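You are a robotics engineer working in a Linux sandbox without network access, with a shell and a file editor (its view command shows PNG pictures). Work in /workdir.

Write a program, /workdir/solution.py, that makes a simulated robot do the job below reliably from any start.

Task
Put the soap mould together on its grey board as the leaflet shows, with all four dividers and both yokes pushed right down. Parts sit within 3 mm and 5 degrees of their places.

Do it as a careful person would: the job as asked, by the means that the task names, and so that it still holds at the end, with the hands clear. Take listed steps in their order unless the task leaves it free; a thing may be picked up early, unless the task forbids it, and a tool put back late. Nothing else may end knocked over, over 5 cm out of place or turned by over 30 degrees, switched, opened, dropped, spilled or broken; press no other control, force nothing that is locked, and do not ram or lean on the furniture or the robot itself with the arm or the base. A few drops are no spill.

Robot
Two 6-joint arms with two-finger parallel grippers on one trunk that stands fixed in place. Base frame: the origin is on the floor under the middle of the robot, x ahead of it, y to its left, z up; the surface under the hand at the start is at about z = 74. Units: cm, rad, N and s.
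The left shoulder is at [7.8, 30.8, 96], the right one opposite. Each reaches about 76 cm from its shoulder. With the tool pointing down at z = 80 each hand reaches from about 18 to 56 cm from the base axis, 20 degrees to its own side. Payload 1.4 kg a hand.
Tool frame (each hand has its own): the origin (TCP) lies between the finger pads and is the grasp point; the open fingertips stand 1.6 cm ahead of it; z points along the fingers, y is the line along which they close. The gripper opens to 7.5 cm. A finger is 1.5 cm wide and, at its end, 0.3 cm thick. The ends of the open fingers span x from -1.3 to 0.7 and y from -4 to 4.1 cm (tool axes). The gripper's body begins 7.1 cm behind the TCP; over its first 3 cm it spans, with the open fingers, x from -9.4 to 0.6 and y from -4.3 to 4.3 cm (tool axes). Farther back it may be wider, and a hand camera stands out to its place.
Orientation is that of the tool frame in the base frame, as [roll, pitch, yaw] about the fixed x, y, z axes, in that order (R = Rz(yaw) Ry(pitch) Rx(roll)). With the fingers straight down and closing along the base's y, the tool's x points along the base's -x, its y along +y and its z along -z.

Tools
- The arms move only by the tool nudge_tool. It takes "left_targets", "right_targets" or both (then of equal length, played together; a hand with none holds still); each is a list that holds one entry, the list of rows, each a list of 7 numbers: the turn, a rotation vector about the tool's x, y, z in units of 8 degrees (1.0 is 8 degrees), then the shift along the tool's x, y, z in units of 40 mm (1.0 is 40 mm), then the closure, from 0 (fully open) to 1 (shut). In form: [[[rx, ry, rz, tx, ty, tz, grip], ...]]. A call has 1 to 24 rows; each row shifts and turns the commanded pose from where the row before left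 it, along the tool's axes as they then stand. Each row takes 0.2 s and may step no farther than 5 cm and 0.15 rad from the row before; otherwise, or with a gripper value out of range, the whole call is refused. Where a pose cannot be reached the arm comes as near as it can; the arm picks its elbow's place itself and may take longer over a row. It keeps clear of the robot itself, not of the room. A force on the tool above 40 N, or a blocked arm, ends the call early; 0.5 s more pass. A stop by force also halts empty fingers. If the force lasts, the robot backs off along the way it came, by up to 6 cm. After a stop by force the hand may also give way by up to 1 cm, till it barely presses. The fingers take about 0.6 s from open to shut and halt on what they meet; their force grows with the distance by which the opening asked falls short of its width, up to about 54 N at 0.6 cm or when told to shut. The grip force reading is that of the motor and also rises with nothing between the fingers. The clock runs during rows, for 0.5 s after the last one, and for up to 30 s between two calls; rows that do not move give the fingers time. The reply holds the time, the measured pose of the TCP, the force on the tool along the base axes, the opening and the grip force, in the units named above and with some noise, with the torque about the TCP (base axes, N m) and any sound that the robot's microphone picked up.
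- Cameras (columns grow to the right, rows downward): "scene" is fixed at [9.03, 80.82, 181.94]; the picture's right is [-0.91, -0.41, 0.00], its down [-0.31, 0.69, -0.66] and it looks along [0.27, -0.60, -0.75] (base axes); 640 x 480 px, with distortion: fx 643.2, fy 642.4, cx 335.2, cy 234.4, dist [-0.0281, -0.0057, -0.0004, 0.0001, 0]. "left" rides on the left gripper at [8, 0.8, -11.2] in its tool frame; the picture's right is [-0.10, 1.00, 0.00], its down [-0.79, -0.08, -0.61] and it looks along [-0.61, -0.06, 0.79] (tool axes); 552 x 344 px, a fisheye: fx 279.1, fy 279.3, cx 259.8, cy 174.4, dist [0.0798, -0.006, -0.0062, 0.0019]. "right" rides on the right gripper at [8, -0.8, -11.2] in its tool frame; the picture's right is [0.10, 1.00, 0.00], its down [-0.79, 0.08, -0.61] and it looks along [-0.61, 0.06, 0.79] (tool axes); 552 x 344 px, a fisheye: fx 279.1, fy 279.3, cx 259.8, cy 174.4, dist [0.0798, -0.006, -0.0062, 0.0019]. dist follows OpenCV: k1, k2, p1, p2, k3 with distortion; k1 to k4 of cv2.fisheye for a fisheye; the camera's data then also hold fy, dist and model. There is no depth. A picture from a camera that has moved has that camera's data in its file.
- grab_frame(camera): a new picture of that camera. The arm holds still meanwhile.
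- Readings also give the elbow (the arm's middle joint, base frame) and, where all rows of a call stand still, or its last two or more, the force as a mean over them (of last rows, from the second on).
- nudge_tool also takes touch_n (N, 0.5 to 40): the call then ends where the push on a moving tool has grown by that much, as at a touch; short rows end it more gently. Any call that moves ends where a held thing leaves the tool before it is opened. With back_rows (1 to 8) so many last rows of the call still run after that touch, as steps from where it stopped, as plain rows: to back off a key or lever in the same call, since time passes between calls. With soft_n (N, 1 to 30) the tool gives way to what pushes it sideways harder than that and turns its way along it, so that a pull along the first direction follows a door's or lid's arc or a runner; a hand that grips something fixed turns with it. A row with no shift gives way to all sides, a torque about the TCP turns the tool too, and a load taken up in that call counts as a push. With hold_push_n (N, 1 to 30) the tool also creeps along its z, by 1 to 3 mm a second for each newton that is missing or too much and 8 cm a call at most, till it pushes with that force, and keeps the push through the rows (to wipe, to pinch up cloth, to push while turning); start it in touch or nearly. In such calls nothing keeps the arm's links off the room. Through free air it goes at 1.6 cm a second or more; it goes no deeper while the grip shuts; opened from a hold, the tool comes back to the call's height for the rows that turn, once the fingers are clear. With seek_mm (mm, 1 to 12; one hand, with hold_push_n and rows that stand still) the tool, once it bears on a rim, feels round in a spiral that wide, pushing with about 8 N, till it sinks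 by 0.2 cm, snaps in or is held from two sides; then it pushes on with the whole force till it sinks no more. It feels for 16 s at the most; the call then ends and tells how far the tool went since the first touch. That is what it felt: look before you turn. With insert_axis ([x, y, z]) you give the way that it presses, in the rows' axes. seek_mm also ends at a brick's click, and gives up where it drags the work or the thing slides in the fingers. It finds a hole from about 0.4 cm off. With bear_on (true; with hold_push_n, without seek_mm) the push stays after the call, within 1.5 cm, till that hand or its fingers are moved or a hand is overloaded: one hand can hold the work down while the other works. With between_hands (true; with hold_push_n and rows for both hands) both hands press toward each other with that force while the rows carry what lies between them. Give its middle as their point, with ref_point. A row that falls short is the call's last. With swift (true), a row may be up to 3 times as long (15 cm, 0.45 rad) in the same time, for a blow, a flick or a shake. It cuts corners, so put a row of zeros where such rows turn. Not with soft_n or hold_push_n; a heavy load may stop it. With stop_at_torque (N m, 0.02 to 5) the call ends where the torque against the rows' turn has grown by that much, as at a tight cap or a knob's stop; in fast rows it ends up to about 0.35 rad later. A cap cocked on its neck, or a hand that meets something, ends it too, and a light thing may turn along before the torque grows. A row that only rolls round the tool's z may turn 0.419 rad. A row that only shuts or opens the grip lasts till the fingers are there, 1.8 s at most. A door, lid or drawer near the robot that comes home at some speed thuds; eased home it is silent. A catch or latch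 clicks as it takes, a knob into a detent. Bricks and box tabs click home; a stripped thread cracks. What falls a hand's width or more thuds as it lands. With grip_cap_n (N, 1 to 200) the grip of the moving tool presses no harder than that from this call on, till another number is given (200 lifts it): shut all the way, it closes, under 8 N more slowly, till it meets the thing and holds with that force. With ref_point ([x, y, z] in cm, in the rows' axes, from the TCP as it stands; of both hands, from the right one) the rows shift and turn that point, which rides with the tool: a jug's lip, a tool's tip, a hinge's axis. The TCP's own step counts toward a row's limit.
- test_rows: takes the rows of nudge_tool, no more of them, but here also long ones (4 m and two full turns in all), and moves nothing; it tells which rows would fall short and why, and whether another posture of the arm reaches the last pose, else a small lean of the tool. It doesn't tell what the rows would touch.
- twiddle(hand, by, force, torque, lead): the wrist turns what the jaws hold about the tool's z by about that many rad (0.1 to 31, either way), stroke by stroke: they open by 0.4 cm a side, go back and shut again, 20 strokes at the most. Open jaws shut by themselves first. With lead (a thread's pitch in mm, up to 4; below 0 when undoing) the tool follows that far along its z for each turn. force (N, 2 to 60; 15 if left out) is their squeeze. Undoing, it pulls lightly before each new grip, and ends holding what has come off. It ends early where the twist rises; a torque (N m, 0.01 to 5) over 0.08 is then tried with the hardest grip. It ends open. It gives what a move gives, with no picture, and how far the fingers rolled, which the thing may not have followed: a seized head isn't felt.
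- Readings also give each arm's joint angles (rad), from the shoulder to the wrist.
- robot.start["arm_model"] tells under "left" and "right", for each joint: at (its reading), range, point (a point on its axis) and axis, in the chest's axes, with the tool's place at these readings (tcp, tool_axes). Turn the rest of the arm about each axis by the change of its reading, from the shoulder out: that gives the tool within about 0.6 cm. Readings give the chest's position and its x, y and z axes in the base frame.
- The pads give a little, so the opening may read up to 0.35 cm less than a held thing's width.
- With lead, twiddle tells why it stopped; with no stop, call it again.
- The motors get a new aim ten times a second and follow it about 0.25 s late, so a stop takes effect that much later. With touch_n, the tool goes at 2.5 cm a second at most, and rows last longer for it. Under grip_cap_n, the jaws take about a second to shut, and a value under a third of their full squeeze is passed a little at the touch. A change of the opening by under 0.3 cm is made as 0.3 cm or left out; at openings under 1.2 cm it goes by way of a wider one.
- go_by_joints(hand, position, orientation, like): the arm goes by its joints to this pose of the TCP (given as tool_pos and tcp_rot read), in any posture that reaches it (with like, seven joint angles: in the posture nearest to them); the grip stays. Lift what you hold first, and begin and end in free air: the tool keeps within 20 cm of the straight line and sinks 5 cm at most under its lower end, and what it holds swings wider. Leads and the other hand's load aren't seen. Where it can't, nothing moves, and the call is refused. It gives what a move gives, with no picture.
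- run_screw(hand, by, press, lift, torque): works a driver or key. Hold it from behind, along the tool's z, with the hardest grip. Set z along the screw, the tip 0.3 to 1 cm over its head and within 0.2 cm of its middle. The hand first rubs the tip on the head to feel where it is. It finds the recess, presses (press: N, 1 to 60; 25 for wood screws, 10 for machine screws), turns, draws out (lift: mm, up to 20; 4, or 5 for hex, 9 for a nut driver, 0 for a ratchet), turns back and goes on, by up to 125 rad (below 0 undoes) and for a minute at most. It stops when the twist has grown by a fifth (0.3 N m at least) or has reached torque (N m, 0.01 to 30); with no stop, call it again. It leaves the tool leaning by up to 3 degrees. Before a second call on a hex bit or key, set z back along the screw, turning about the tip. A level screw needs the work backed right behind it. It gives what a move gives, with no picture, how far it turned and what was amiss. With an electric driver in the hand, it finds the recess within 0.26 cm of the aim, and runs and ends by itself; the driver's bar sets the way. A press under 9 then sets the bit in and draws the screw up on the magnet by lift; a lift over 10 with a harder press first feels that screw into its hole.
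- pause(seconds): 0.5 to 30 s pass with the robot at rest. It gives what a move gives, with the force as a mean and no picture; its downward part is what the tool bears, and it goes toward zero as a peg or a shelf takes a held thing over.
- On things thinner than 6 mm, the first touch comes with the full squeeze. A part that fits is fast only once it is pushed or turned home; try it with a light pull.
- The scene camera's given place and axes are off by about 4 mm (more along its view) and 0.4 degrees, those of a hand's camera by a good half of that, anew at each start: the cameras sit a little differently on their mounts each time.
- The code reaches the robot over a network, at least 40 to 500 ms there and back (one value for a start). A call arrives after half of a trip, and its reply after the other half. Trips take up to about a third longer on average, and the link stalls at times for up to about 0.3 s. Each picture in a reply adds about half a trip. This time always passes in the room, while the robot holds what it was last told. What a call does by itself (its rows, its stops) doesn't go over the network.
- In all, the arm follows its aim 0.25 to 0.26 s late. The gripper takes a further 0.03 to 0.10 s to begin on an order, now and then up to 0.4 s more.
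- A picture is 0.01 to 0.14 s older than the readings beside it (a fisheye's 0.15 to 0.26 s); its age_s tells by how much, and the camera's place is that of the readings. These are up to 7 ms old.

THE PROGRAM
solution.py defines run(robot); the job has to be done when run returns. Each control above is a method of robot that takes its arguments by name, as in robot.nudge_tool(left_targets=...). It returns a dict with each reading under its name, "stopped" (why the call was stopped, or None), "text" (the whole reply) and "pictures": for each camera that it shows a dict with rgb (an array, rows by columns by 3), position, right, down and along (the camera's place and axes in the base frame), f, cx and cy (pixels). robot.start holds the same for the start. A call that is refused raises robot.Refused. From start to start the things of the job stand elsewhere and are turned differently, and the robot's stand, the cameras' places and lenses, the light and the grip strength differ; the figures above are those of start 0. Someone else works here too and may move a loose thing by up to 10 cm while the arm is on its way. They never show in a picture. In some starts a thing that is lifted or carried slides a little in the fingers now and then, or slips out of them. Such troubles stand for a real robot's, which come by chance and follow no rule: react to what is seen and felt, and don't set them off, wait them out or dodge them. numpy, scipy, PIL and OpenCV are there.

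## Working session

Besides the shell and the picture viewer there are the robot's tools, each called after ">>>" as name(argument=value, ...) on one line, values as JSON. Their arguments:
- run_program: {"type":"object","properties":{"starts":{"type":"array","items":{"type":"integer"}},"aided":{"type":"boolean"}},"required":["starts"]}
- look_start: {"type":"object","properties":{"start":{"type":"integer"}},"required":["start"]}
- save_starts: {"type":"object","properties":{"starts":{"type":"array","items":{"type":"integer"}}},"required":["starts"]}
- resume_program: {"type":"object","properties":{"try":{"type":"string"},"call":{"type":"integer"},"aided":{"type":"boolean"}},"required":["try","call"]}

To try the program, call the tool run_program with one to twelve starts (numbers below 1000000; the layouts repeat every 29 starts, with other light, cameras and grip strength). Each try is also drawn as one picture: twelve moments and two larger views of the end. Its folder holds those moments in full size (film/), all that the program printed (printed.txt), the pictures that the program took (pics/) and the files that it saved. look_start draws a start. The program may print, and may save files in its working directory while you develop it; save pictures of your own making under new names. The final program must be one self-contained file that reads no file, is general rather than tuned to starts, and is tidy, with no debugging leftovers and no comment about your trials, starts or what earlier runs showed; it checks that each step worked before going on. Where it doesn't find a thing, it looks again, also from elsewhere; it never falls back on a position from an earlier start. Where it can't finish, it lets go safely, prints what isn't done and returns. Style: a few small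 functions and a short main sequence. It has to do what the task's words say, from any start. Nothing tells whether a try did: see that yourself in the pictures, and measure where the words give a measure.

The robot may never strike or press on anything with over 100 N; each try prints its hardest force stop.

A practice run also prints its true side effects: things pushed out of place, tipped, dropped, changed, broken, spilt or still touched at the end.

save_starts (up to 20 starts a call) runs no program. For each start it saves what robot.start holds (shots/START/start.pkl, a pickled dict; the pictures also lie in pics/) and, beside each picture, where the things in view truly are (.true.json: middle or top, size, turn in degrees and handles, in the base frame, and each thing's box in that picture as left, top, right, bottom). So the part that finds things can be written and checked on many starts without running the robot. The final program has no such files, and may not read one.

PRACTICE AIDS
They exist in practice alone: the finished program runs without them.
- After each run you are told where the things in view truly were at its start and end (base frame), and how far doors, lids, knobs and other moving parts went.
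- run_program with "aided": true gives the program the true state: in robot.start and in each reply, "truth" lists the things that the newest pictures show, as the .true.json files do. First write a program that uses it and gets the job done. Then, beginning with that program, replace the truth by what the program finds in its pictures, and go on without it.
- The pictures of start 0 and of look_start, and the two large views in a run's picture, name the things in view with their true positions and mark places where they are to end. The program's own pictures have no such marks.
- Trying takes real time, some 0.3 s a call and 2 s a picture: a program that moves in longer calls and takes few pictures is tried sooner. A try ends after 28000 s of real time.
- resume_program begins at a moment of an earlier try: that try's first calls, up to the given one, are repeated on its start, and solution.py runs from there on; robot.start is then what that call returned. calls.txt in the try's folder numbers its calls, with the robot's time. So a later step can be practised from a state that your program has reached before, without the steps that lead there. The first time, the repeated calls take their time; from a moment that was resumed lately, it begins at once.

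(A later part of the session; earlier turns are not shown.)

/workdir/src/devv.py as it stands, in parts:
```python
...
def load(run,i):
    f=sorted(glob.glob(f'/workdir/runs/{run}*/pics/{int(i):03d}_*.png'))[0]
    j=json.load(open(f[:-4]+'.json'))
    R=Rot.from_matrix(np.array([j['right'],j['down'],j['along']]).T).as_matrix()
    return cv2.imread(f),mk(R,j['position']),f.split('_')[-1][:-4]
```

```bash
cd /workdir; cat src/ba.py; cat tmp/t3.py; cat tmp/mont.py; cat tmp/dry.py
```

```text
exec(open('/workdir/src/devv.py').read())
D0=dict(bL=15.1,bW=8.9,bT=.8,pL=9.,pW=6.,pT=1.2,rL=10.,r0=7.7,r1=8.9,rT=1.8,s0=14.1,s1=15.1,sv0=5.9,sv1=8.9,sT=1.8,
  g0=8.95,g1=10.55,gd=.6,n0=11.3,n1=13.1,nd=1.0, eg=.3,egd=.5, ls=.3,lp=4.55,ld=2.25, cs=.3,cd=2.25, y0=5.9,y1=7.7,yd=1.0,
  sL=14.,sW=.8,sH=5.5,eL=6.55,eW=.7,eH=5.5,lL=9.4,lW=.2,lH=4.5,cL=5.95,cW=.2,cH=4.5,yL=9.2,yW=.8,yH=3.,kL=3.,k0=-13.,k1=1.4,kH=1.8,kz=.6)
def both(*bs): return [b for x0,x1,*r in bs for b in ([x0,x1,*r],[-x1,-x0,*r])]
def shapes(D):
    g=type('D',(),D)
    return dict(
    board=[[-g.bL,g.bL,-g.bW,g.bW,0,g.bT],[-g.rL,g.rL,g.r0,g.r1,g.bT,g.rT],[-g.rL,g.rL,-g.r1,-g.r0,g.bT,g.rT]]+both([g.s0,g.s1,g.sv0,g.sv1,g.bT,g.sT],[g.s0,g.s1,-g.sv1,-g.sv0,g.bT,g.sT]),
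    plate=[[-g.pL,g.pL,-g.pW,g.pW,g.bT,g.pT]],
    side=[[-g.g0,g.g0,-g.sW,g.sW,0,g.sH],[-g.n0,g.n0,-g.sW,g.sW-g.gd,0,g.sH]]+both([g.g1,g.n0,-g.sW,g.sW,0,g.sH],[g.n0,g.sL,-g.sW,g.sW,0,g.sH-g.nd],[g.n1,g.sL,-g.sW,g.sW,0,g.sH]),
    end=[[-g.eL,g.eL,-g.eW,g.eW-g.egd,0,g.eH]]+both([g.eg,g.eL,-g.eW,g.eW,0,g.eH]),
    long=[[-g.lL,g.lL,-g.lW,g.lW,0,g.lH-g.ld]]+both([g.ls,g.lp-g.ls,-g.lW,g.lW,0,g.lH],[g.lp+g.ls,g.lL,-g.lW,g.lW,0,g.lH]),
    cross=[[-g.cL,g.cL,-g.cW,g.cW,g.cd,g.cH]]+both([g.cs,g.cL,-g.cW,g.cW,0,g.cH]),
    yoke=[[-g.yL,g.yL,-g.yW,g.yW,g.yd,g.yH],[-g.y0,g.y0,-g.yW,g.yW,0,g.yH]]+both([g.y1,g.yL,-g.yW,g.yW,0,g.yH]),
    rack=[[-g.kL,g.kL,g.k0,g.k1,0,g.kH]])
MAT=dict(table=0,board=1,plate=2,long=2,side=3,end=3,yoke=4,rack=6,cross=5)
COL=np.array([[-.3,-.17,.75],[-.03,.05,.2],[0,-.03,1.25],[.28,-.65,.7],[.55,-.2,.1],[-1.,.5,.4],[.4,-.38,0]])
SIG=np.array([[.1,.09,.45],[.07,.07,.35],[.07,.08,.35],[.1,.2,.5],[.15,.12,.5],[.35,.2,.6],[.1,.12,.5]])
def classes(im):
    f=cv2.GaussianBlur(im[...,::-1].astype(np.float32),(0,0),.6)+2
    f=np.log(f/np.median(f[305:335,200:330].reshape(-1,3),0))
    x=np.stack([f[...,0]-f[...,1],f[...,2]-f[...,1],f[...,1]],-1)
    p=np.exp(-.5*(((x[:,:,None]-COL)/SIG)**2).sum(-1))
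    return (p/(p.sum(-1,keepdims=True)+1e-3)).astype(np.float32),x
def edge_points(B,step=.25):
    B=np.array(B,float).reshape(-1,3,2); G=[np.unique(B[:,a].round(6)) for a in range(3)]
    C=np.stack(np.meshgrid(*[(g[1:]+g[:-1])/2 for g in G],indexing='ij'),-1)
    full=np.pad(((C[...,None,:]>B[:,:,0])&(C[...,None,:]<B[:,:,1])).all(-1).any(-1),1).astype(int)
    P,A=[],[]
    for a in range(3):
        b,c=[k for k in range(3) if k!=a]; f=np.moveaxis(full,a,0)[1:-1]
        n=f[:,1:,1:]+f[:,:-1,1:]+f[:,1:,:-1]+f[:,:-1,:-1]
        for i,j,k in np.argwhere(n%2==1):
            m=max(1,int((G[a][i+1]-G[a][i])/step))
            p=np.zeros((m,3));p[:,a]=G[a][i]+(np.arange(m)+.5)/m*(G[a][i+1]-G[a][i]);p[:,b]=G[b][j];p[:,c]=G[c][k]
            P.append(p);A+=[a]*m
    return np.vstack(P),np.eye(3)[A]
def cast(C,d,bodies,S):
    best=np.full(len(d),1e3); who=np.full(len(d),-1); face=np.zeros(len(d),int)
    for i,(k,T) in enumerate(bodies):
        B=np.array(S[k],float).reshape(-1,3,2); M=inv(T)@C; o=M[:3,3]; v=d@M[:3,:3].T; iv=1/np.where(abs(v)<1e-9,1e-9,v)
        a,b=(B[:,:,0].min(0)-o)*iv,(B[:,:,1].max(0)-o)*iv
        s=np.flatnonzero(np.minimum(a,b).max(1)<np.maximum(a,b).min(1))
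        for box in B:
            a,b=(box[:,0]-o)*iv[s],(box[:,1]-o)*iv[s]; n=np.minimum(a,b); t=n.max(1)
            hit=(t<np.maximum(a,b).min(1))&(t>0)&(t<best[s]); j=s[hit]; ax=n[hit].argmax(1)
            best[j]=t[hit];who[j]=i;face[j]=ax+3*np.round(50*(o[ax]+t[hit]*v[j,ax])).astype(int)
    return best,who,face
def mount(h):
    s=1 if h=='left' else -1
    al=np.array([-.6094,-.0597*s,.7906]); ri=np.array([-.0976*s,.9952,0]); dn=np.cross(al,ri)
    return mk(Rot.from_matrix(np.array([ri,dn,al]).T).as_matrix(),[7.95,.77*s,-11.1])
FING=[(1.6,-.7,.38),(0,-1.8,.66),(-1,-2.5,.86),(-3,-4.,1.68),(-5,-6.2,2.55),(-6,-9.4,2.7),(-7.5,-9.4,2.7)]
def hand_mask(h,w,grow=6):
    m=np.zeros((344,552),np.uint8); M=inv(mount(h))
    def fill(P): cv2.fillConvexPoly(m,cv2.convexHull(proj(ap(M,np.array(P,float))).round().astype(np.int32)),1)
    for s in(-1,1):
        R=[[(x,s*(w/2+y),z) for x in(x0,.6) for y in(0,t)] for z,x0,t in FING]
        for a,b in zip(R,R[1:]): fill(a+b)
    fill([(x,y,z) for x in(-9.4,.6) for y in np.linspace(-5,5,5) for z in(-5.7,-11)])
    return cv2.dilate(m,cv2.getStructuringElement(cv2.MORPH_ELLIPSE,(2*grow+1,)*2))>0
def samp(img,uv):
    uv=uv.astype(np.float32)
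    if img.ndim==3 and img.shape[2]>4: return np.concatenate([samp(np.ascontiguousarray(img[...,:4]),uv),samp(np.ascontiguousarray(img[...,4:]),uv)],-1)
    return cv2.remap(img,uv[...,0],uv[...,1],cv2.INTER_LINEAR,borderMode=cv2.BORDER_REPLICATE)
def measure(V,C,bodies,S,EP,reach,gap=2.2):
    out=[]
    for i,(k,T) in enumerate(bodies):
        P,A=EP[k]; M=inv(C)@T; X=ap(M,P); uv=proj(X); t=proj(ap(M,P+.01*A))-uv; ln=np.linalg.norm(t,axis=1); t/=ln[:,None]+1e-9; n=t[:,::-1]*[1,-1]
        g=(uv[:,0]>4)&(uv[:,0]<547)&(uv[:,1]>4)&(uv[:,1]<339)&(X[:,2]>1)&(np.linalg.norm(X,axis=1)<48)
        g[g]=~V['mask'][uv[g,1].round().astype(int),uv[g,0].round().astype(int)]
        s=np.flatnonzero(g)
        if not len(s): continue
        dist=np.linalg.norm(X[s],axis=1); s=s[cast(C,X[s]/dist[:,None],bodies,S)[0]>dist-.03]
        if not len(s): continue
        _,who,face=cast(C,rays(uv[s,None]+n[s,None]*np.array([-gap,-.15,.15,gap])[:,None]).reshape(-1,3),bodies,S)
        lab=(who*100000+face).reshape(-1,4); who=who.reshape(-1,4); mats=np.array([MAT[b[0]] for b in bodies]+[0])[who]
        if reach>3: g=(mats[:,0]==mats[:,1])&(mats[:,2]==mats[:,3])&(mats[:,1]!=mats[:,2])
        else: g=(lab[:,0]==lab[:,1])&(lab[:,2]==lab[:,3])&(lab[:,1]!=lab[:,2])
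        s=s[g];mats=mats[g]
        if not len(s): continue
        ts=np.arange(-reach-2,reach+2.01,.25 if reach<=3 else .5); k2=int(round(2/(ts[1]-ts[0])))
        pos=uv[s,None]+n[s,None]*ts[:,None]
        pc=samp(V['cls'],pos); j=np.arange(len(s)); dp=pc[j,:,mats[:,1]]-pc[j,:,mats[:,2]]
        step=dp[:,:-2*k2]-dp[:,2*k2:]; tt=ts[k2:-k2]
        if reach>3:
            sc=step*np.exp(-.5*(tt/reach)**2)*(samp(V['mask'].astype(np.float32),pos)[:,k2:-k2]<.5); b=sc.argmax(1); off=tt[b]; g=sc[j,b]>.5; w=np.ones(len(s))
        else:
            F=sum(samp(V['rgb'],pos+e*t[s,None]) for e in(-1,0,1))/3
            gr=np.linalg.norm(F[:,k2+3:len(ts)-k2+3]-F[:,k2-3:-k2-3],axis=2)
            sc=gr*np.exp(-.5*(tt/reach)**2); b=sc.argmax(1); bb=np.clip(b,1,len(tt)-2)
            win=np.maximum(gr-.6*gr[j,b][:,None],0)*(abs(tt-tt[b][:,None])<1.6); off=(win*tt).sum(1)/(win.sum(1)+1e-9)
            g=(gr[j,b]>9)&(b==bb)&((mats[:,1]==mats[:,2])|(step[j,b]>.2)); w=np.minimum(1,gr[j,b]/30)
        s=s[g]
        out.append(dict(i=i,P=P[s],n=n[s],c=(n[s]*uv[s]).sum(1)+off[g],w=w[g]*np.minimum(1,ln[s]*25/3)**.5,uv=uv[s]+n[s]*off[g,None],mats=mats[g]))
    return out
def gn(res,x,scale,its=4):
    for _ in range(its):
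        r,w,pr=res(x); f=np.r_[r,pr]; J=np.zeros((len(f),len(x)))
        for k in range(len(x)):
            y=x.copy();y[k]+=1e-4; r2,_,p2=res(y); J[:,k]=(np.r_[r2,p2]-f)/1e-4
        W=np.r_[w**2/(1+(r/scale)**2)**2/max(scale,1)**2,np.ones(len(pr))]
        H=J.T@(J*W[:,None]); x=x-np.linalg.solve(H,J.T@(W*f))
    return x,H
def draw(V,C,bodies,S,EP,ms=None,sc=2):
    o=cv2.resize(np.clip(255*(V['rgb']/255.)**.7,0,255).astype(np.uint8),None,fx=sc,fy=sc,interpolation=cv2.INTER_CUBIC)
    for k,T in bodies:
        X=ap(inv(C)@T,EP[k][0]); d=np.linalg.norm(X,axis=1); X=X[(cast(C,X/d[:,None],bodies,S)[0]>d-.03)&(X[:,2]>0)]
        for u in (proj(X)+.5)*sc-.5: cv2.circle(o,tuple(u.round().astype(int)),0,(0,0,255),-1)
    for m in ms or []:
        for u in (m['uv']+.5)*sc-.5: cv2.circle(o,tuple(u.round().astype(int)),0,(0,255,0),-1)
    return o
def view(run,i,w=7.5):
    im,T,h=load(run,i); c,x=classes(im)
    return dict(id=i,h=h,rgb=im.astype(np.float32),cls=c,x=x,mask=hand_mask(h,w),read=T)
def planar(x,y,a,z=74): return mk(Rot.from_euler('z',a,degrees=True).as_matrix(),[x,y,z])
def align(V,C,bodies,S,EP,reaches=(30,20,12,6,3,2,2),base=None):
    for reach in reaches:
        ms=measure(V,C,bodies,S,EP,reach)
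        if not ms: continue
        P=np.vstack([ap(bodies[m['i']][1],m['P']) for m in ms]);n,c,w=[np.concatenate([m[k] for m in ms]) for k in 'ncw']
        piv=mk(np.eye(3),[0,0,13.7])
        def res(x):
            Cn=C@piv@ex(x)@inv(piv)
            return (proj(ap(inv(Cn),P))*n).sum(1)-c,w,x/np.array([.5,.5,.5,.05,.05,.05])
        x,H=gn(res,np.zeros(6),reach/2.5); C=C@piv@ex(x)@inv(piv)
    r=res(x)[0]
    return C,ms,np.median(abs(r)),len(r)
exec(open('/workdir/src/kin0.py').read()); exec(open('/workdir/src/ba.py').read())
D,B,Cs,Rs,hs,ids=pickle.load(open('/workdir/tmp/ba.pkl','rb'))
for h in('right','left'):
    I=[i for i in range(len(hs)) if hs[i]==h and ids[i] not in(36,43)]
    Mi=inv(mount(h)); Q=[ik(h,(Rs[i]@Mi)[:3,3],(Rs[i]@Mi)[:3,:3]) for i in I]
    for i,q in zip(I,Q):
        b=Cs[i]@Mi; q2=ik(h,b[:3,3],b[:3,:3]); print(ids[i],np.degrees(q).round(0),np.degrees(q2-q).round(2) if q2 is not None else None)
    for mode in(0,1):
        def res(x):
            o=[]
            for i,q in zip(I,Q):
                p,R=fk(h,q+x[:6]); C=ex(x[12:18]*mode)@mk(R,p)@mount(h)@ex(x[6:12]); e=inv(C@Mi)@Cs[i]@Mi
                o+=[*e[:3,3],*np.degrees(Rot.from_matrix(e[:3,:3]).as_rotvec())/3]
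            return np.r_[np.array(o)/.1,x[6:12]/[.25,.25,.25,.005,.005,.005],x[12:]/[1,1,1,.03,.03,.03]]
        s=least_squares(res,np.zeros(18)); r=s.fun[:-12].reshape(-1,6)*[.1,.1,.1,.3,.3,.3]
        print(h,mode,np.degrees(s.x[:6]),s.x[6:9],np.degrees(s.x[9:12]),s.x[12:15],np.degrees(s.x[15:]),'rms',r.std(0))
import sys,cv2,numpy as np,glob
run=sys.argv[1]; sc=float(sys.argv[2]); cols=int(sys.argv[3]); ids=sys.argv[4:]
ims=[]
for i in ids:
    crop=None
    if ':' in i: i,c=i.split(':'); crop=list(map(int,c.split(',')))
    f=sorted(glob.glob(f'/workdir/runs/{run}*/pics/{int(i):03d}_*.png'))[0]
    im=cv2.imread(f)
    if crop: im=im[crop[1]:crop[3],crop[0]:crop[2]]
    im=np.clip(255*(im/255.)**.75,0,255).astype(np.uint8)
    im=cv2.resize(im,None,fx=sc,fy=sc,interpolation=cv2.INTER_CUBIC); cv2.putText(im,i,(5,25),0,.8,(0,255,255),2); ims.append(im)
H=max(i.shape[0] for i in ims);W=max(i.shape[1] for i in ims)
ims=[cv2.copyMakeBorder(i,0,H-i.shape[0],0,W-i.shape[1],0) for i in ims]
while len(ims)%cols: ims.append(ims[0]*0)
cv2.imwrite('/workdir/tmp/a.png',np.vstack([np.hstack(ims[i:i+cols]) for i in range(0,len(ims),cols)]))
import pickle,sys
exec(open('/workdir/solution.py').read())
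class F:
    start=pickle.load(open('/workdir/shots/11/start.pkl','rb'))
    def __getattr__(s,n): return lambda **k: s.start
import os; os.chdir('/workdir/tmp'); run(F())
```

View /workdir/start0/pics/000_scene.png

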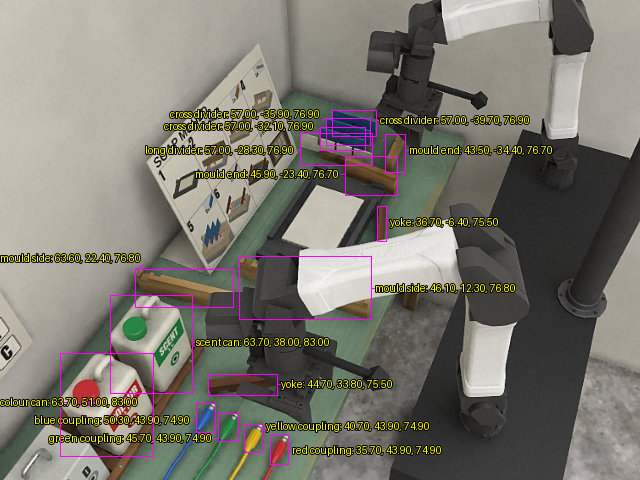

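View /workdir/start0/pics/000_right.png

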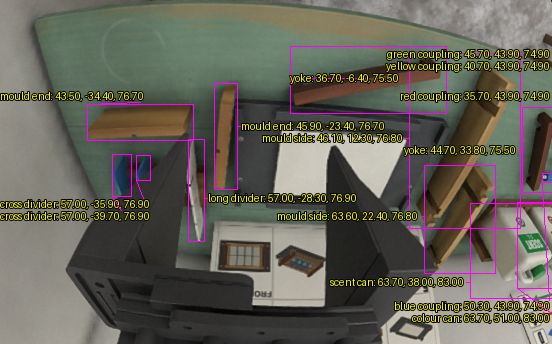

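```bash
cd /workdir; python3 -c "
import pickle,numpy as np
T=pickle.load(open('tmp/truth.pkl','rb'))
for t in T[0]: print(t)
"; ls runs/006_start11 runs/006_start11/pics | head -80; cat src/ex1.py | head -60
```

```text
{'name': 'mould side', 'centre': [46.1, 12.3, 76.8], 'size': [28.0, 1.6, 5.5], 'yaw': 2.0, 'tilt': 0, 'foot_top_z': [74.0, 79.5], 'box': [409, 53, 520, 228]}
{'name': 'mould end', 'centre': [45.9, -23.4, 76.7], 'size': [1.4, 13.1, 5.5], 'yaw': 84.0, 'tilt': 0, 'foot_top_z': [74.0, 79.5], 'box': [214, 83, 237, 189]}
{'name': 'yoke', 'centre': [44.7, 33.8, 75.5], 'size': [1.6, 18.4, 3.0], 'yaw': -57.0, 'tilt': 0, 'foot_top_z': [74.0, 77.0], 'box': [522, 107, 557, 192]}
{'name': 'mould side', 'centre': [63.6, 22.4, 76.8], 'size': [28.0, 1.6, 5.5], 'yaw': 8.0, 'tilt': 0, 'foot_top_z': [74.0, 79.5], 'box': [424, 165, 495, 273]}
{'name': 'mould end', 'centre': [43.5, -34.4, 76.7], 'size': [1.4, 13.1, 5.5], 'yaw': -176.0, 'tilt': 0, 'foot_top_z': [74.0, 79.5], 'box': [87, 104, 193, 140]}
{'name': 'yoke', 'centre': [36.7, -6.4, 75.5], 'size': [1.6, 18.4, 3.0], 'yaw': 19.0, 'tilt': 0, 'foot_top_z': [74.0, 77.0], 'box': [290, 46, 446, 113]}
{'name': 'long divider', 'centre': [57.0, -28.3, 76.9], 'size': [18.8, 0.4, 4.5], 'yaw': 0.0, 'tilt': 0, 'foot_top_z': [74.6, 79.1], 'box': [188, 139, 204, 241]}
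{'name': 'cross divider', 'centre': [57.0, -32.1, 76.9], 'size': [0.4, 11.9, 4.5], 'yaw': -90.0, 'tilt': 0, 'foot_top_z': [74.6, 79.1]}
{'name': 'cross divider', 'centre': [57.0, -35.9, 76.9], 'size': [0.4, 11.9, 4.5], 'yaw': -90.0, 'tilt': 0, 'foot_top_z': [74.6, 79.1], 'box': [136, 155, 150, 180]}
{'name': 'cross divider', 'centre': [57.0, -39.7, 76.9], 'size': [0.4, 11.9, 4.5], 'yaw': -90.0, 'tilt': 0, 'foot_top_z': [74.6, 79.1], 'box': [112, 154, 131, 196]}
{'name': 'red coupling', 'centre': [35.7, 43.9, 74.9], 'size': [1.8, 1.8, 5.3], 'yaw': 180.0, 'tilt': 90, 'foot_top_z': [73.8, 75.9], 'box': [578, 115, 593, 129]}
{'name': 'yellow coupling', 'centre': [40.7, 43.9, 74.9], 'size': [1.8, 1.8, 5.3], 'yaw': 180.0, 'tilt': 90, 'foot_top_z': [73.8, 75.9], 'box': [566, 136, 581, 148]}
{'name': 'green coupling', 'centre': [45.7, 43.9, 74.9], 'size': [1.8, 1.8, 5.3], 'yaw': 180.0, 'tilt': 90, 'foot_top_z': [73.8, 75.9], 'box': [552, 156, 568, 166]}
{'name': 'blue coupling', 'centre': [50.3, 43.9, 74.9], 'size': [1.8, 1.8, 5.3], 'yaw': -180.0, 'tilt': 90, 'foot_top_z': [73.8, 75.9], 'box': [542, 173, 556, 182]}
{'name': 'scent can', 'centre': [63.7, 38.0, 83.0], 'size': [10.4, 8.5, 18.1], 'yaw': -90.0, 'tilt': 0, 'foot_top_z': [74.0, 92.1], 'box': [470, 203, 556, 298]}
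{'name': 'colour can', 'centre': [63.7, 51.0, 83.0], 'size': [10.4, 8.5, 18.1], 'yaw': -90.0, 'tilt': 0, 'foot_top_z': [74.0, 92.1], 'box': [517, 202, 583, 288]}
runs/006_start11:
calls.txt
film
film.png
log.pkl
pics
printed.txt
solution.py

runs/006_start11/pics:
000_left.json
000_left.png
000_right.json
000_right.png
000_scene.json
000_scene.png
005_right.json
005_right.png
009_right.json
009_right.png
012_right.json
012_right.png
016_right.json
016_right.png
020_right.json
020_right.png
023_right.json
023_right.png
027_right.json
027_right.png
031_right.json
031_right.png
036_right.json
036_right.png
039_right.json
039_right.png
043_right.json
043_right.png
046_right.json
046_right.png
050_right.json
050_right.png
053_right.json
053_right.png
058_right.json
058_right.png
062_right.json
062_right.png
066_right.json
066_right.png
070_right.json
070_right.png
073_right.json
073_right.png
077_right.json
077_right.png
080_right.json
080_right.png
085_left.json
085_left.png
089_left.json
089_left.png
093_left.json
093_left.png
096_left.json
096_left.png
101_left.json
101_left.png
106_left.json
106_left.png
110_left.json
110_left.png
114_left.json
114_left.png
118_right.json
118_right.png
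121_right.json
121_right.png
def run(robot):
    d = Dev(robot)
    def look(h, T, dist, yaw, lean):
        for dl in range(0, 40, 5):
          for dy in (0, 10, -10, 20, -20):
            p, R = view(h, T, dist, yaw+dy, lean+dl)
            if ok(ik(h, p, R)) and p[2] > (78.5 if abs(T[1])<13 and T[0]>30 else 80 if T[2] < 77 else 82):
                d.go(h, p, R); robot.pause(seconds=.5); return d.shot(h)
        print('no view', T)
    h = 'right'
    B = np.array([38, 0, 75.])
    d.go('left', [25, 35, 100], down(0))
    r = look(h, B, 34, 10, -10)
    print(list(r))
    look(h, B, 30, 70, 10)
    look(h, B, 26, 10, 10)
    look(h, B+[0, -11, 0], 21, 80, 10)
    look(h, B+[0, -10, 0], 20, 10, 10)
    look(h, B+[6, -9, 0], 20, 80, 10)
    look(h, B+[-6, -9, 0], 20, 80, 10)
    look(h, B+[-4, 6, 0], 20, 20, 10)
    d.go(h, [32, -10, 95], down(0, 20))
    for y in (-10, 0, 10):
        look(h, [56, y, 82], 21, 0, 50)
        look(h, [60, y, 94], 21, 0, 55)
    d.go(h, [32, -20, 95], down(0, 20))
    look(h, [42, -30, 78], 24, 0, 10)
    look(h, [42, -24, 78], 22, -70, 15)
    look(h, [42, -30, 78], 22, 70, 15)
    look(h, [32, -34, 78], 20, 0, 0)
    look(h, [26, -34, 78], 20, 70, 0)
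    look(h, [21, -5, 76], 20, 0, 0)
    look(h, [21, -5, 76], 20, 70, 20)
    d.go(h, [25, -30, 100], down(0))
    h = 'left'
    look(h, [33, 22, 78], 30, 0, -5)
    look(h, [33, 22, 78], 28, -80, 10)
    look(h, [22, 18, 78], 19, 0, 0)
    look(h, [42, 25, 78], 19, -80, 15)
    look(h, [42, 25, 78], 19, 80, 15)
    look(h, [22, 25, 78], 19, -80, 15)
    look(h, [22, 25, 78], 19, 80, 15)
    look(h, [31, 35, 76], 19, 80, 30)
    # each hand seen by the other
    d.go('left', [30, 8, 100], down(0))
    d.go('right', [30, -20, 98], down(0))
    d.go('right', *view('right', [32, 8, 104], 24, 90, 50))
    d.shot('right')
    d.go('left', [30, 8, 100], down(-90))
    d.shot('right')
    pickle.dump(d.log, open('log.pkl', 'wb'))
```

```bash
cd /workdir; python3 tmp/mont.py 006 1.0 3 5 9 12 16 62 66 70 85 89 96 39 50; python3 - <<'E'
import pickle,numpy as np
T=pickle.load(open('/workdir/tmp/truth.pkl','rb'))
for s in range(29):
    L=[t for t in T[s] if t['name']=='long divider']
    o=[]
    for n in('mould side','mould end','yoke'):
        o.append(' '.join('(%.0f,%.0f,%d)'%(t['centre'][0],t['centre'][1],t['yaw']) for t in T[s] if t['name']==n))
    print(s,[(t['centre'][:2],t['yaw']) for t in L],' | '.join(o))
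E
```

```text
0 [([57.0, -28.3], 0.0)] (46,12,2) (64,22,8) | (46,-23,84) (44,-34,-176) | (45,34,-57) (37,-6,19)
1 [([57.0, -28.3], 0.0)] (46,13,6) (62,25,6) | (41,-40,84) (35,-27,152) | (43,18,-89) (36,0,-16)
2 [([52.0, -23.3], 0.0)] (47,33,-7) (42,20,-160) | (31,-31,-164) (38,-34,13) | (44,28,-90) (33,-2,0)
3 [([47.0, -28.3], 0.0)] (38,14,-2) (40,18,180) | (24,-39,-159) (34,-35,-11) | (45,32,176) (27,-15,7)
4 [([57.0, -28.3], 0.0)] (46,13,-2) (48,18,176) | (60,-46,-98) (37,-38,8) | (42,30,-47) (35,-1,9)
5 [([57.0, -28.3], 0.0)] (45,13,8) (50,18,180) | (43,-29,171) (35,-33,-177) | (48,26,-86) (35,-15,-152)
6 [([27.4, -53.3], -45.0)] (52,-17,-44) (56,-16,135) | (12,-61,-142) (9,-48,60) | (67,-11,-36) (33,-16,148)
7 [([52.0, -23.3], 0.0)] (44,16,10) (52,30,8) | (35,-32,-3) (42,-35,1) | (42,39,-95) (31,-13,-21)
8 [([52.0, -23.3], 0.0)] (41,18,0) (47,24,-180) | (30,-26,-152) (43,-32,9) | (37,31,101) (32,2,174)
9 [([52.0, -23.3], 0.0)] (44,18,-4) (44,23,180) | (34,-28,151) (56,-40,87) | (38,32,89) (31,-1,14)
10 [([52.0, -23.3], 0.0)] (41,20,1) (45,24,-179) | (33,-36,4) (56,-40,-117) | (44,31,-94) (31,4,-163)
11 [([42.0, -23.3], 0.0)] (34,16,169) (31,25,179) | (26,-34,-3) (32,-34,-13) | (31,36,-102) (21,-5,-25)
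12 [([52.0, -23.3], 0.0)] (46,17,-2) (43,22,-174) | (38,-35,75) (34,-41,-86) | (46,36,-12) (31,3,-165)
13 [([57.0, -28.3], 0.0)] (50,15,-1) (50,18,180) | (35,-28,160) (46,-39,4) | (42,31,-127) (35,-8,-158)
14 [([47.0, -28.3], 0.0)] (41,28,-6) (37,12,179) | (29,-41,-110) (29,-25,165) | (43,20,-81) (26,-2,-170)
15 [([52.0, -33.3], 0.0)] (57,-9,-96) (43,16,-176) | (35,-29,6) (29,-42,171) | (35,27,141) (29,-4,-180)
16 [([57.0, -28.3], 0.0)] (48,14,1) (56,20,173) | (41,-34,163) (41,-44,98) | (43,32,-58) (34,-1,-7)
17 [([52.0, -23.3], 0.0)] (41,16,9) (41,23,180) | (32,-26,-29) (41,-34,158) | (45,32,-110) (32,0,-10)
18 [([52.0, -28.3], 0.0)] (46,14,3) (46,18,180) | (34,-30,-42) (56,-18,179) | (34,29,42) (31,1,163)
19 [([57.0, -28.3], 0.0)] (45,14,-180) (50,18,-180) | (43,-43,-86) (42,-34,-22) | (48,29,-44) (37,-8,-15)
20 [([52.0, -28.3], 0.0)] (42,13,-1) (44,20,176) | (30,-40,178) (40,-39,36) | (37,28,83) (29,-23,8)
21 [([47.0, -28.3], 0.0)] (34,13,6) (45,23,-178) | (32,-36,-164) (27,-28,4) | (32,31,-92) (25,-4,-4)
22 [([47.0, -28.3], 0.0)] (37,13,-6) (44,21,-179) | (42,-46,-92) (30,-28,119) | (31,28,71) (25,-7,-20)
23 [([30.9, -56.8], -45.0)] (54,-22,-38) (57,-19,136) | (19,-51,137) (9,-56,-152) | (68,-11,129) (27,-32,-37)
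24 [([57.0, -28.3], 0.0)] (54,23,-1) (48,14,-180) | (43,-39,-36) (32,-25,-177) | (63,28,-97) (35,-1,-158)
25 [([52.0, -28.3], 0.0)] (45,12,-3) (42,16,179) | (36,-37,-144) (57,-8,9) | (37,32,61) (34,-19,9)
26 [([42.0, -28.3], 0.0)] (31,12,6) (32,18,1) | (39,-44,92) (22,-28,-8) | (33,25,-96) (21,-5,-19)
27 [([57.0, -28.3], 0.0)] (49,12,-4) (46,20,170) | (34,-26,14) (44,-36,-167) | (41,32,-68) (34,-1,-5)
28 [([52.0, -23.3], 0.0)] (41,22,158) (53,31,0) | (30,-32,135) (40,-26,2) | (39,39,-96) (30,2,-5)
```

View /workdir/tmp/a.png

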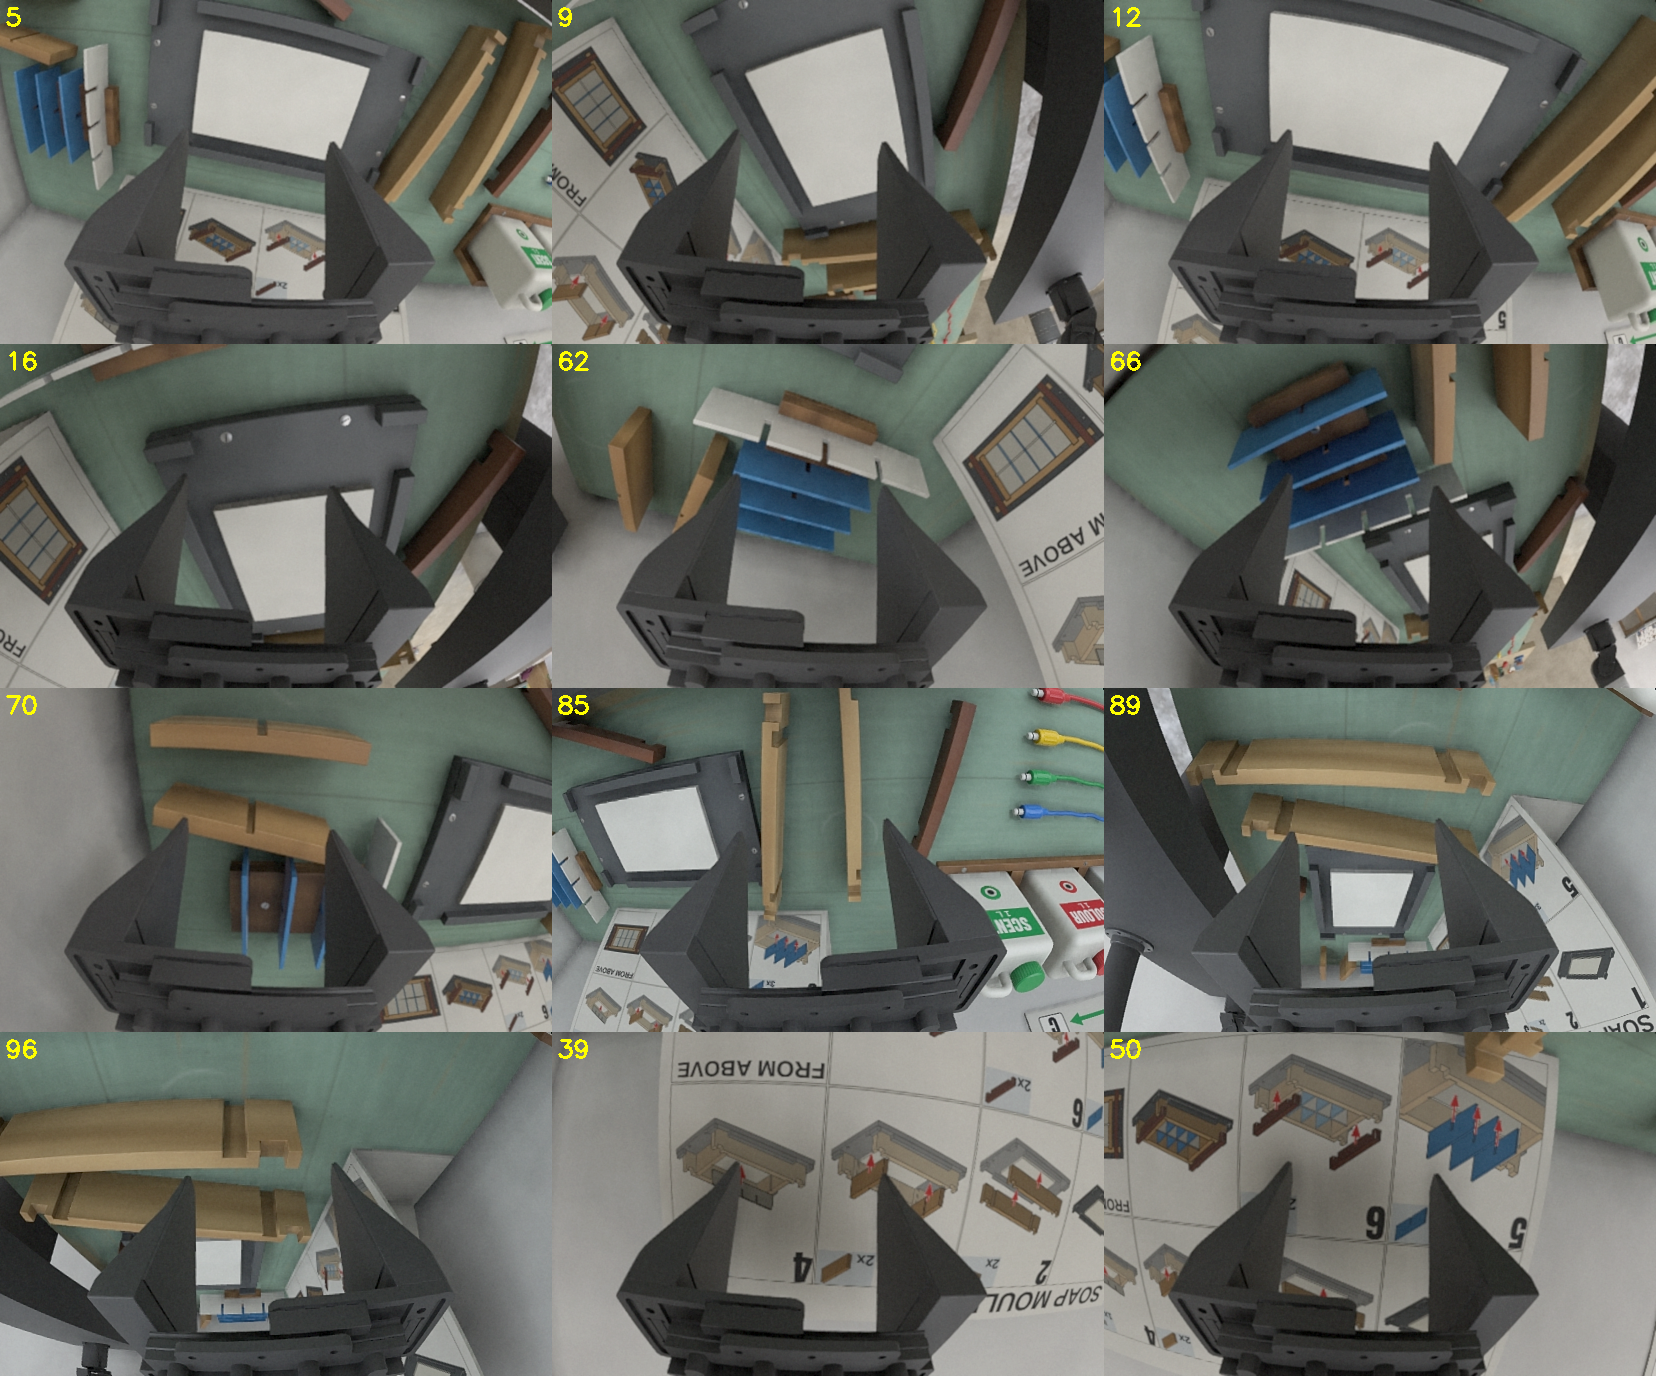

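```bash
cd /workdir; python3 - <<'E'
import pickle,numpy as np
D,B,Cs,Rs,hs,ids=pickle.load(open('tmp/ba.pkl','rb'))
print({k:round(float(v),3) for k,v in D.items()})
for s in range(0,29,4):
    st=pickle.load(open(f'shots/{s}/start.pkl','rb'))
    print(s,st['chest position'],st['left_tool_pos'],st['right_tool_pos'],st['right_tcp_rot'],st['right_gripper_width'])
print(st.keys()); p=st['pictures']['right']; print({k:v for k,v in p.items() if k!='rgb'})
print(st['arm_model']['right'])
E
cat tmp/t2.py | head -60
```

```text
{'bL': 15.157, 'bW': 8.98, 'bT': 1.41, 'pL': 8.979, 'pW': 5.981, 'pT': 2.16, 'rL': 9.956, 'r0': 7.728, 'r1': 8.9, 'rT': 2.541, 's0': 14.111, 's1': 15.1, 'sv0': 5.832, 'sv1': 8.95, 'sT': 1.8, 'g0': 8.974, 'g1': 10.564, 'gd': 0.604, 'n0': 11.32, 'n1': 13.096, 'nd': 1.004, 'eg': 0.288, 'egd': 0.39, 'ls': 0.275, 'lp': 4.492, 'ld': 2.284, 'cs': 0.266, 'cd': 2.281, 'y0': 5.945, 'y1': 7.74, 'yd': 1.21, 'sL': 13.989, 'sW': 0.779, 'sH': 5.487, 'eL': 6.534, 'eW': 0.668, 'eH': 5.49, 'lL': 9.377, 'lW': 0.19, 'lH': 4.485, 'cL': 5.943, 'cW': 0.192, 'cH': 4.488, 'yL': 9.193, 'yW': 0.772, 'yH': 2.977, 'kL': 3.044, 'k0': -13.239, 'k1': 1.474, 'kH': 1.785, 'kz': 0.6}
0 [0.0, -0.0, 96.0] [28.9, 42.01, 96.13] [33.46, -19.99, 96.43] [-3.142, -0.026, -3.138] 7.5
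4 [0.0, 0.0, 95.99] [26.73, 5.43, 96.48] [33.16, -21.44, 99.12] [3.129, 0.007, -3.138] 7.51
8 [-0.01, -0.01, 96.0] [25.79, 8.61, 102.08] [35.24, -17.85, 96.36] [3.126, 0.007, 3.141] 7.5
12 [-0.01, -0.01, 96.0] [27.12, 4.55, 96.37] [32.8, -21.82, 96.3] [3.131, 0.002, 3.141] 7.51
16 [0.01, 0.01, 96.01] [27.46, 2.6, 98.92] [33.07, -21.49, 96.36] [3.126, 0.006, -3.14] 7.51
20 [-0.02, -0.0, 96.0] [26.73, 5.3, 100.78] [32.62, -22.08, 96.31] [3.128, 0.004, -3.14] 7.49
24 [0.0, -0.0, 96.0] [28.29, 42.95, 96.13] [28.18, -17.97, 100.29] [3.127, 0.007, 3.141] 7.5
28 [-0.02, -0.01, 96.0] [32.18, 9.3, 96.42] [35.38, -17.52, 96.34] [3.128, 0.005, -3.138] 7.51
dict_keys(['stopped', 'text', 't', 'left_tool_pos', 'left_tcp_rot', 'left_ft_force', 'left_torque', 'left_gripper_width', 'left_grip_force', 'left_joint angles', 'left_elbow', 'right_tool_pos', 'right_tcp_rot', 'right_ft_force', 'right_torque', 'right_gripper_width', 'right_grip_force', 'right_joint angles', 'right_elbow', 'chest position', 'chest axes', 'pictures', 'arm_model'])
{'position': array([ 27.44, -18.41, 107.4 ]), 'right': array([-0.1001,  0.9949,  0.0153]), 'down': array([0.7833, 0.0692, 0.6177]), 'along': array([ 0.6135,  0.0737, -0.7863]), 'f': 279.1, 'cx': 259.8, 'cy': 174.4, 'fy': 279.3, 'dist': array([ 0.0798, -0.006 , -0.0062,  0.0019]), 'model': 'fisheye', 'age_s': 0.198}
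{'at': [0.35011, 0.33039, 0.0, 1.50378, 1.298, 1.56015, 0.34645], 'range': [[-2.58309, 3.01942], [-1.53589, 2.05949], [0.0, 0.0], [0.03491, 3.05433], [-1.53589, 1.53589], [0.03491, 3.10669], [-2.05949, 2.05949]], 'point': [[6.0, -30.0, -4.09], [7.88, -29.31, 0.0], [7.88, -29.31, 0.0], [15.92, -26.37, 24.97], [39.61, -17.73, 24.39], [43.39, -16.35, 17.03], [39.7, -17.66, 13.46]], 'axis': [[0.0, 0.0, 1.0], [-0.343, 0.9394, 0.0], [0.0, 0.0, 0.0], [-0.343, 0.9394, 0.0], [-0.343, 0.9394, 0.0], [-0.9393, -0.3429, -0.0095], [0.0053, 0.0133, -0.9999]], 'slides': [False, False, False, False, False, False, False], 'tcp': [35.37, -17.5, 0.34], 'tool_axes': [[-1.0, -0.0036, -0.0053], [-0.0036, 0.9999, 0.0133], [0.0053, 0.0133, -0.9999]]}
exec(open('/workdir/src/ba.py').read())
import sys
D=dict(D0); D.update(k1=1.9,k0=-13.3,kH=2.0,bW=8.95,sv1=8.95,s1=15.1)
tie={'sv1':'bW','s1':'bL','r1':'bW','sT':'rT'}
free=[k for k in D if k not in tie and k not in('kz',)]
names=['board','side','side','end','end','yoke','yoke','long','rack','cross','cross','cross']
B0=np.array([[35.5,-1.7,90],[34.4,16.1,349],[31,25.3,359],[26.2,-33.8,87],[32.5,-34.5,77],[31.4,35.6,-12],[21,-5.4,65],[42,-23.3,0],[42,-23.3,0],[42,-27.1,0],[42,-30.9,0],[42,-34.7,0]],float)
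def mkb(B):
    b=[(n,planar(*p,74.6 if n in('long','cross') else 74)) for n,p in zip(names,B)]
    return b+[('plate',b[0][1])]
def full(D):
    D=dict(D)
    for a,b in tie.items(): D[a]=D[b]
    return D
ids=[5,9,12,16,20,23,27,31,36,43,58,62,66,70,73,85,89,93,96,101,106]
Vs=[view('006',i) for i in ids]
B=B0.copy(); S=shapes(full(D));EP={k:edge_points(v) for k,v in S.items()}
Cs=[align(V,V['read'],mkb(B),S,EP,(30,20,12,6))[0] for V in Vs]
grid=lambda S:{k:[np.array(v,float).reshape(-1,3,2)[:,a].ravel() for a in range(3)] for k,v in S.items()}
piv=mk(np.eye(3),[0,0,13.7])
K=np.array([FX,FY,CX,CY,*KD]); bias=0.
for it,reach in enumerate((10,6,3,3,2,2,2)):
    S=shapes(full(D));EP={k:edge_points(v) for k,v in S.items()}; bodies=mkb(B); G0=grid(S)
    M=[(v,m) for v,V in enumerate(Vs) for m in measure(V,Cs[v],bodies,S,EP,reach)]
    vi=np.concatenate([np.full(len(m['c']),v) for v,m in M]); bi=np.concatenate([np.full(len(m['c']),m['i']) for v,m in M])
    P,n,c,w,uv,mats=[np.concatenate([m[k] for v,m in M]) for k in ('P','n','c','w','uv','mats')]
    w=w*np.where(bi==8,.3,1)
    br=np.array([np.sign(np.diff(samp(Vs[v]['rgb'],np.stack([m['uv']-1.5*m['n'],m['uv']+1.5*m['n']],1)).sum(2),axis=1)[:,0]) if len(m['c']) else np.zeros(0) for v,m in M],object); br=np.concatenate(br)
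    kinds=np.array([b[0] for b in bodies])[bi]
    dP=[]
    for f in free:
        G=grid(shapes(full({**D,f:D[f]+1e-3}))); d=np.zeros_like(P)
        for k in S:
            s=kinds==k
            for a in range(3):
                u,ix=np.unique(G0[k][a].round(6),return_index=True); d[s,a]=np.interp(P[s,a],u,(G[k][a]-G0[k][a])[ix]/1e-3)
        dP.append(d)
    dP=np.stack(dP,-1); nv=len(Vs); nf=len(free)
    dsig=np.array([.02 if f in('sL','sH','eL','eH','lL','lH','cL','cH','yL','yH') else .3 for f in free])*(1 if reach<4 else .05)
    def res(x):
        Cn=np.array([inv(C@piv@ex(v)@inv(piv)) for C,v in zip(Cs,x[:6*nv].reshape(-1,6))]); Bn=B+x[6*nv:6*nv+36].reshape(-1,3); dd=x[6*nv+36:-1]
        T=(Cn[:,None]@np.array([b[1] for b in mkb(Bn)])[None])[vi,bi]; Q=P+dP@dd
        r=(proj(np.einsum('nij,nj->ni',T[:,:3,:3],Q)+T[:,:3,3])*n).sum(1)-c+br*(bias+x[-1])
        sb=np.array([[3,3,5]]+[[.03,.03,.3]]*11); 
        return r,w,np.r_[x[:6*nv]/np.tile([2,2,2,.1,.1,.1],nv),((Bn-B0)/sb).ravel(),(np.array([D[f]-D0[f] for f in free])*(dsig<.03)*(reach<4)+dd)/dsig,x[-1]]
    x,H=gn(res,np.zeros(6*nv+36+nf+1),reach/4,2)
    Cs=[C@piv@ex(v)@inv(piv) for C,v in zip(Cs,x[:6*nv].reshape(-1,6))]; B=B+x[6*nv:6*nv+36].reshape(-1,3)
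    r=res(x)[0]
    for f,v in zip(free,x[6*nv+36:-1]): D[f]+=v
    bias+=x[-1]
    print(reach,len(r),np.median(abs(r)),bias)
sd=np.sqrt(np.diag(inv(H)))[6*nv+36:-1]
print(' '.join(f'{f}={D[f]:.3f}({s*1000:.0f})' for f,s in zip(free,sd))); print(B[0],abs(B-B0)[1:].max(0))
for v,(V,C) in enumerate(zip(Vs,Cs)):
    Mi=inv(mount(V['h'])); a,b=V['read']@Mi,C@Mi
    print(V['id'],V['h'],(vi==v).sum(),np.median(abs(r[vi==v])).round(2),a[:3,3].round(1),'dp',(b[:3,3]-a[:3,3]).round(2),'rot',np.degrees(Rot.from_matrix(b[:3,:3]@a[:3,:3].T).as_rotvec()).round(1),'tool',np.degrees(Rot.from_matrix(a[:3,:3].T@b[:3,:3]).as_rotvec()).round(1))
pickle.dump((D,B,Cs,[V['read'] for V in Vs],[V['h'] for V in Vs],ids),open('/workdir/tmp/ba.pkl','wb'))
```

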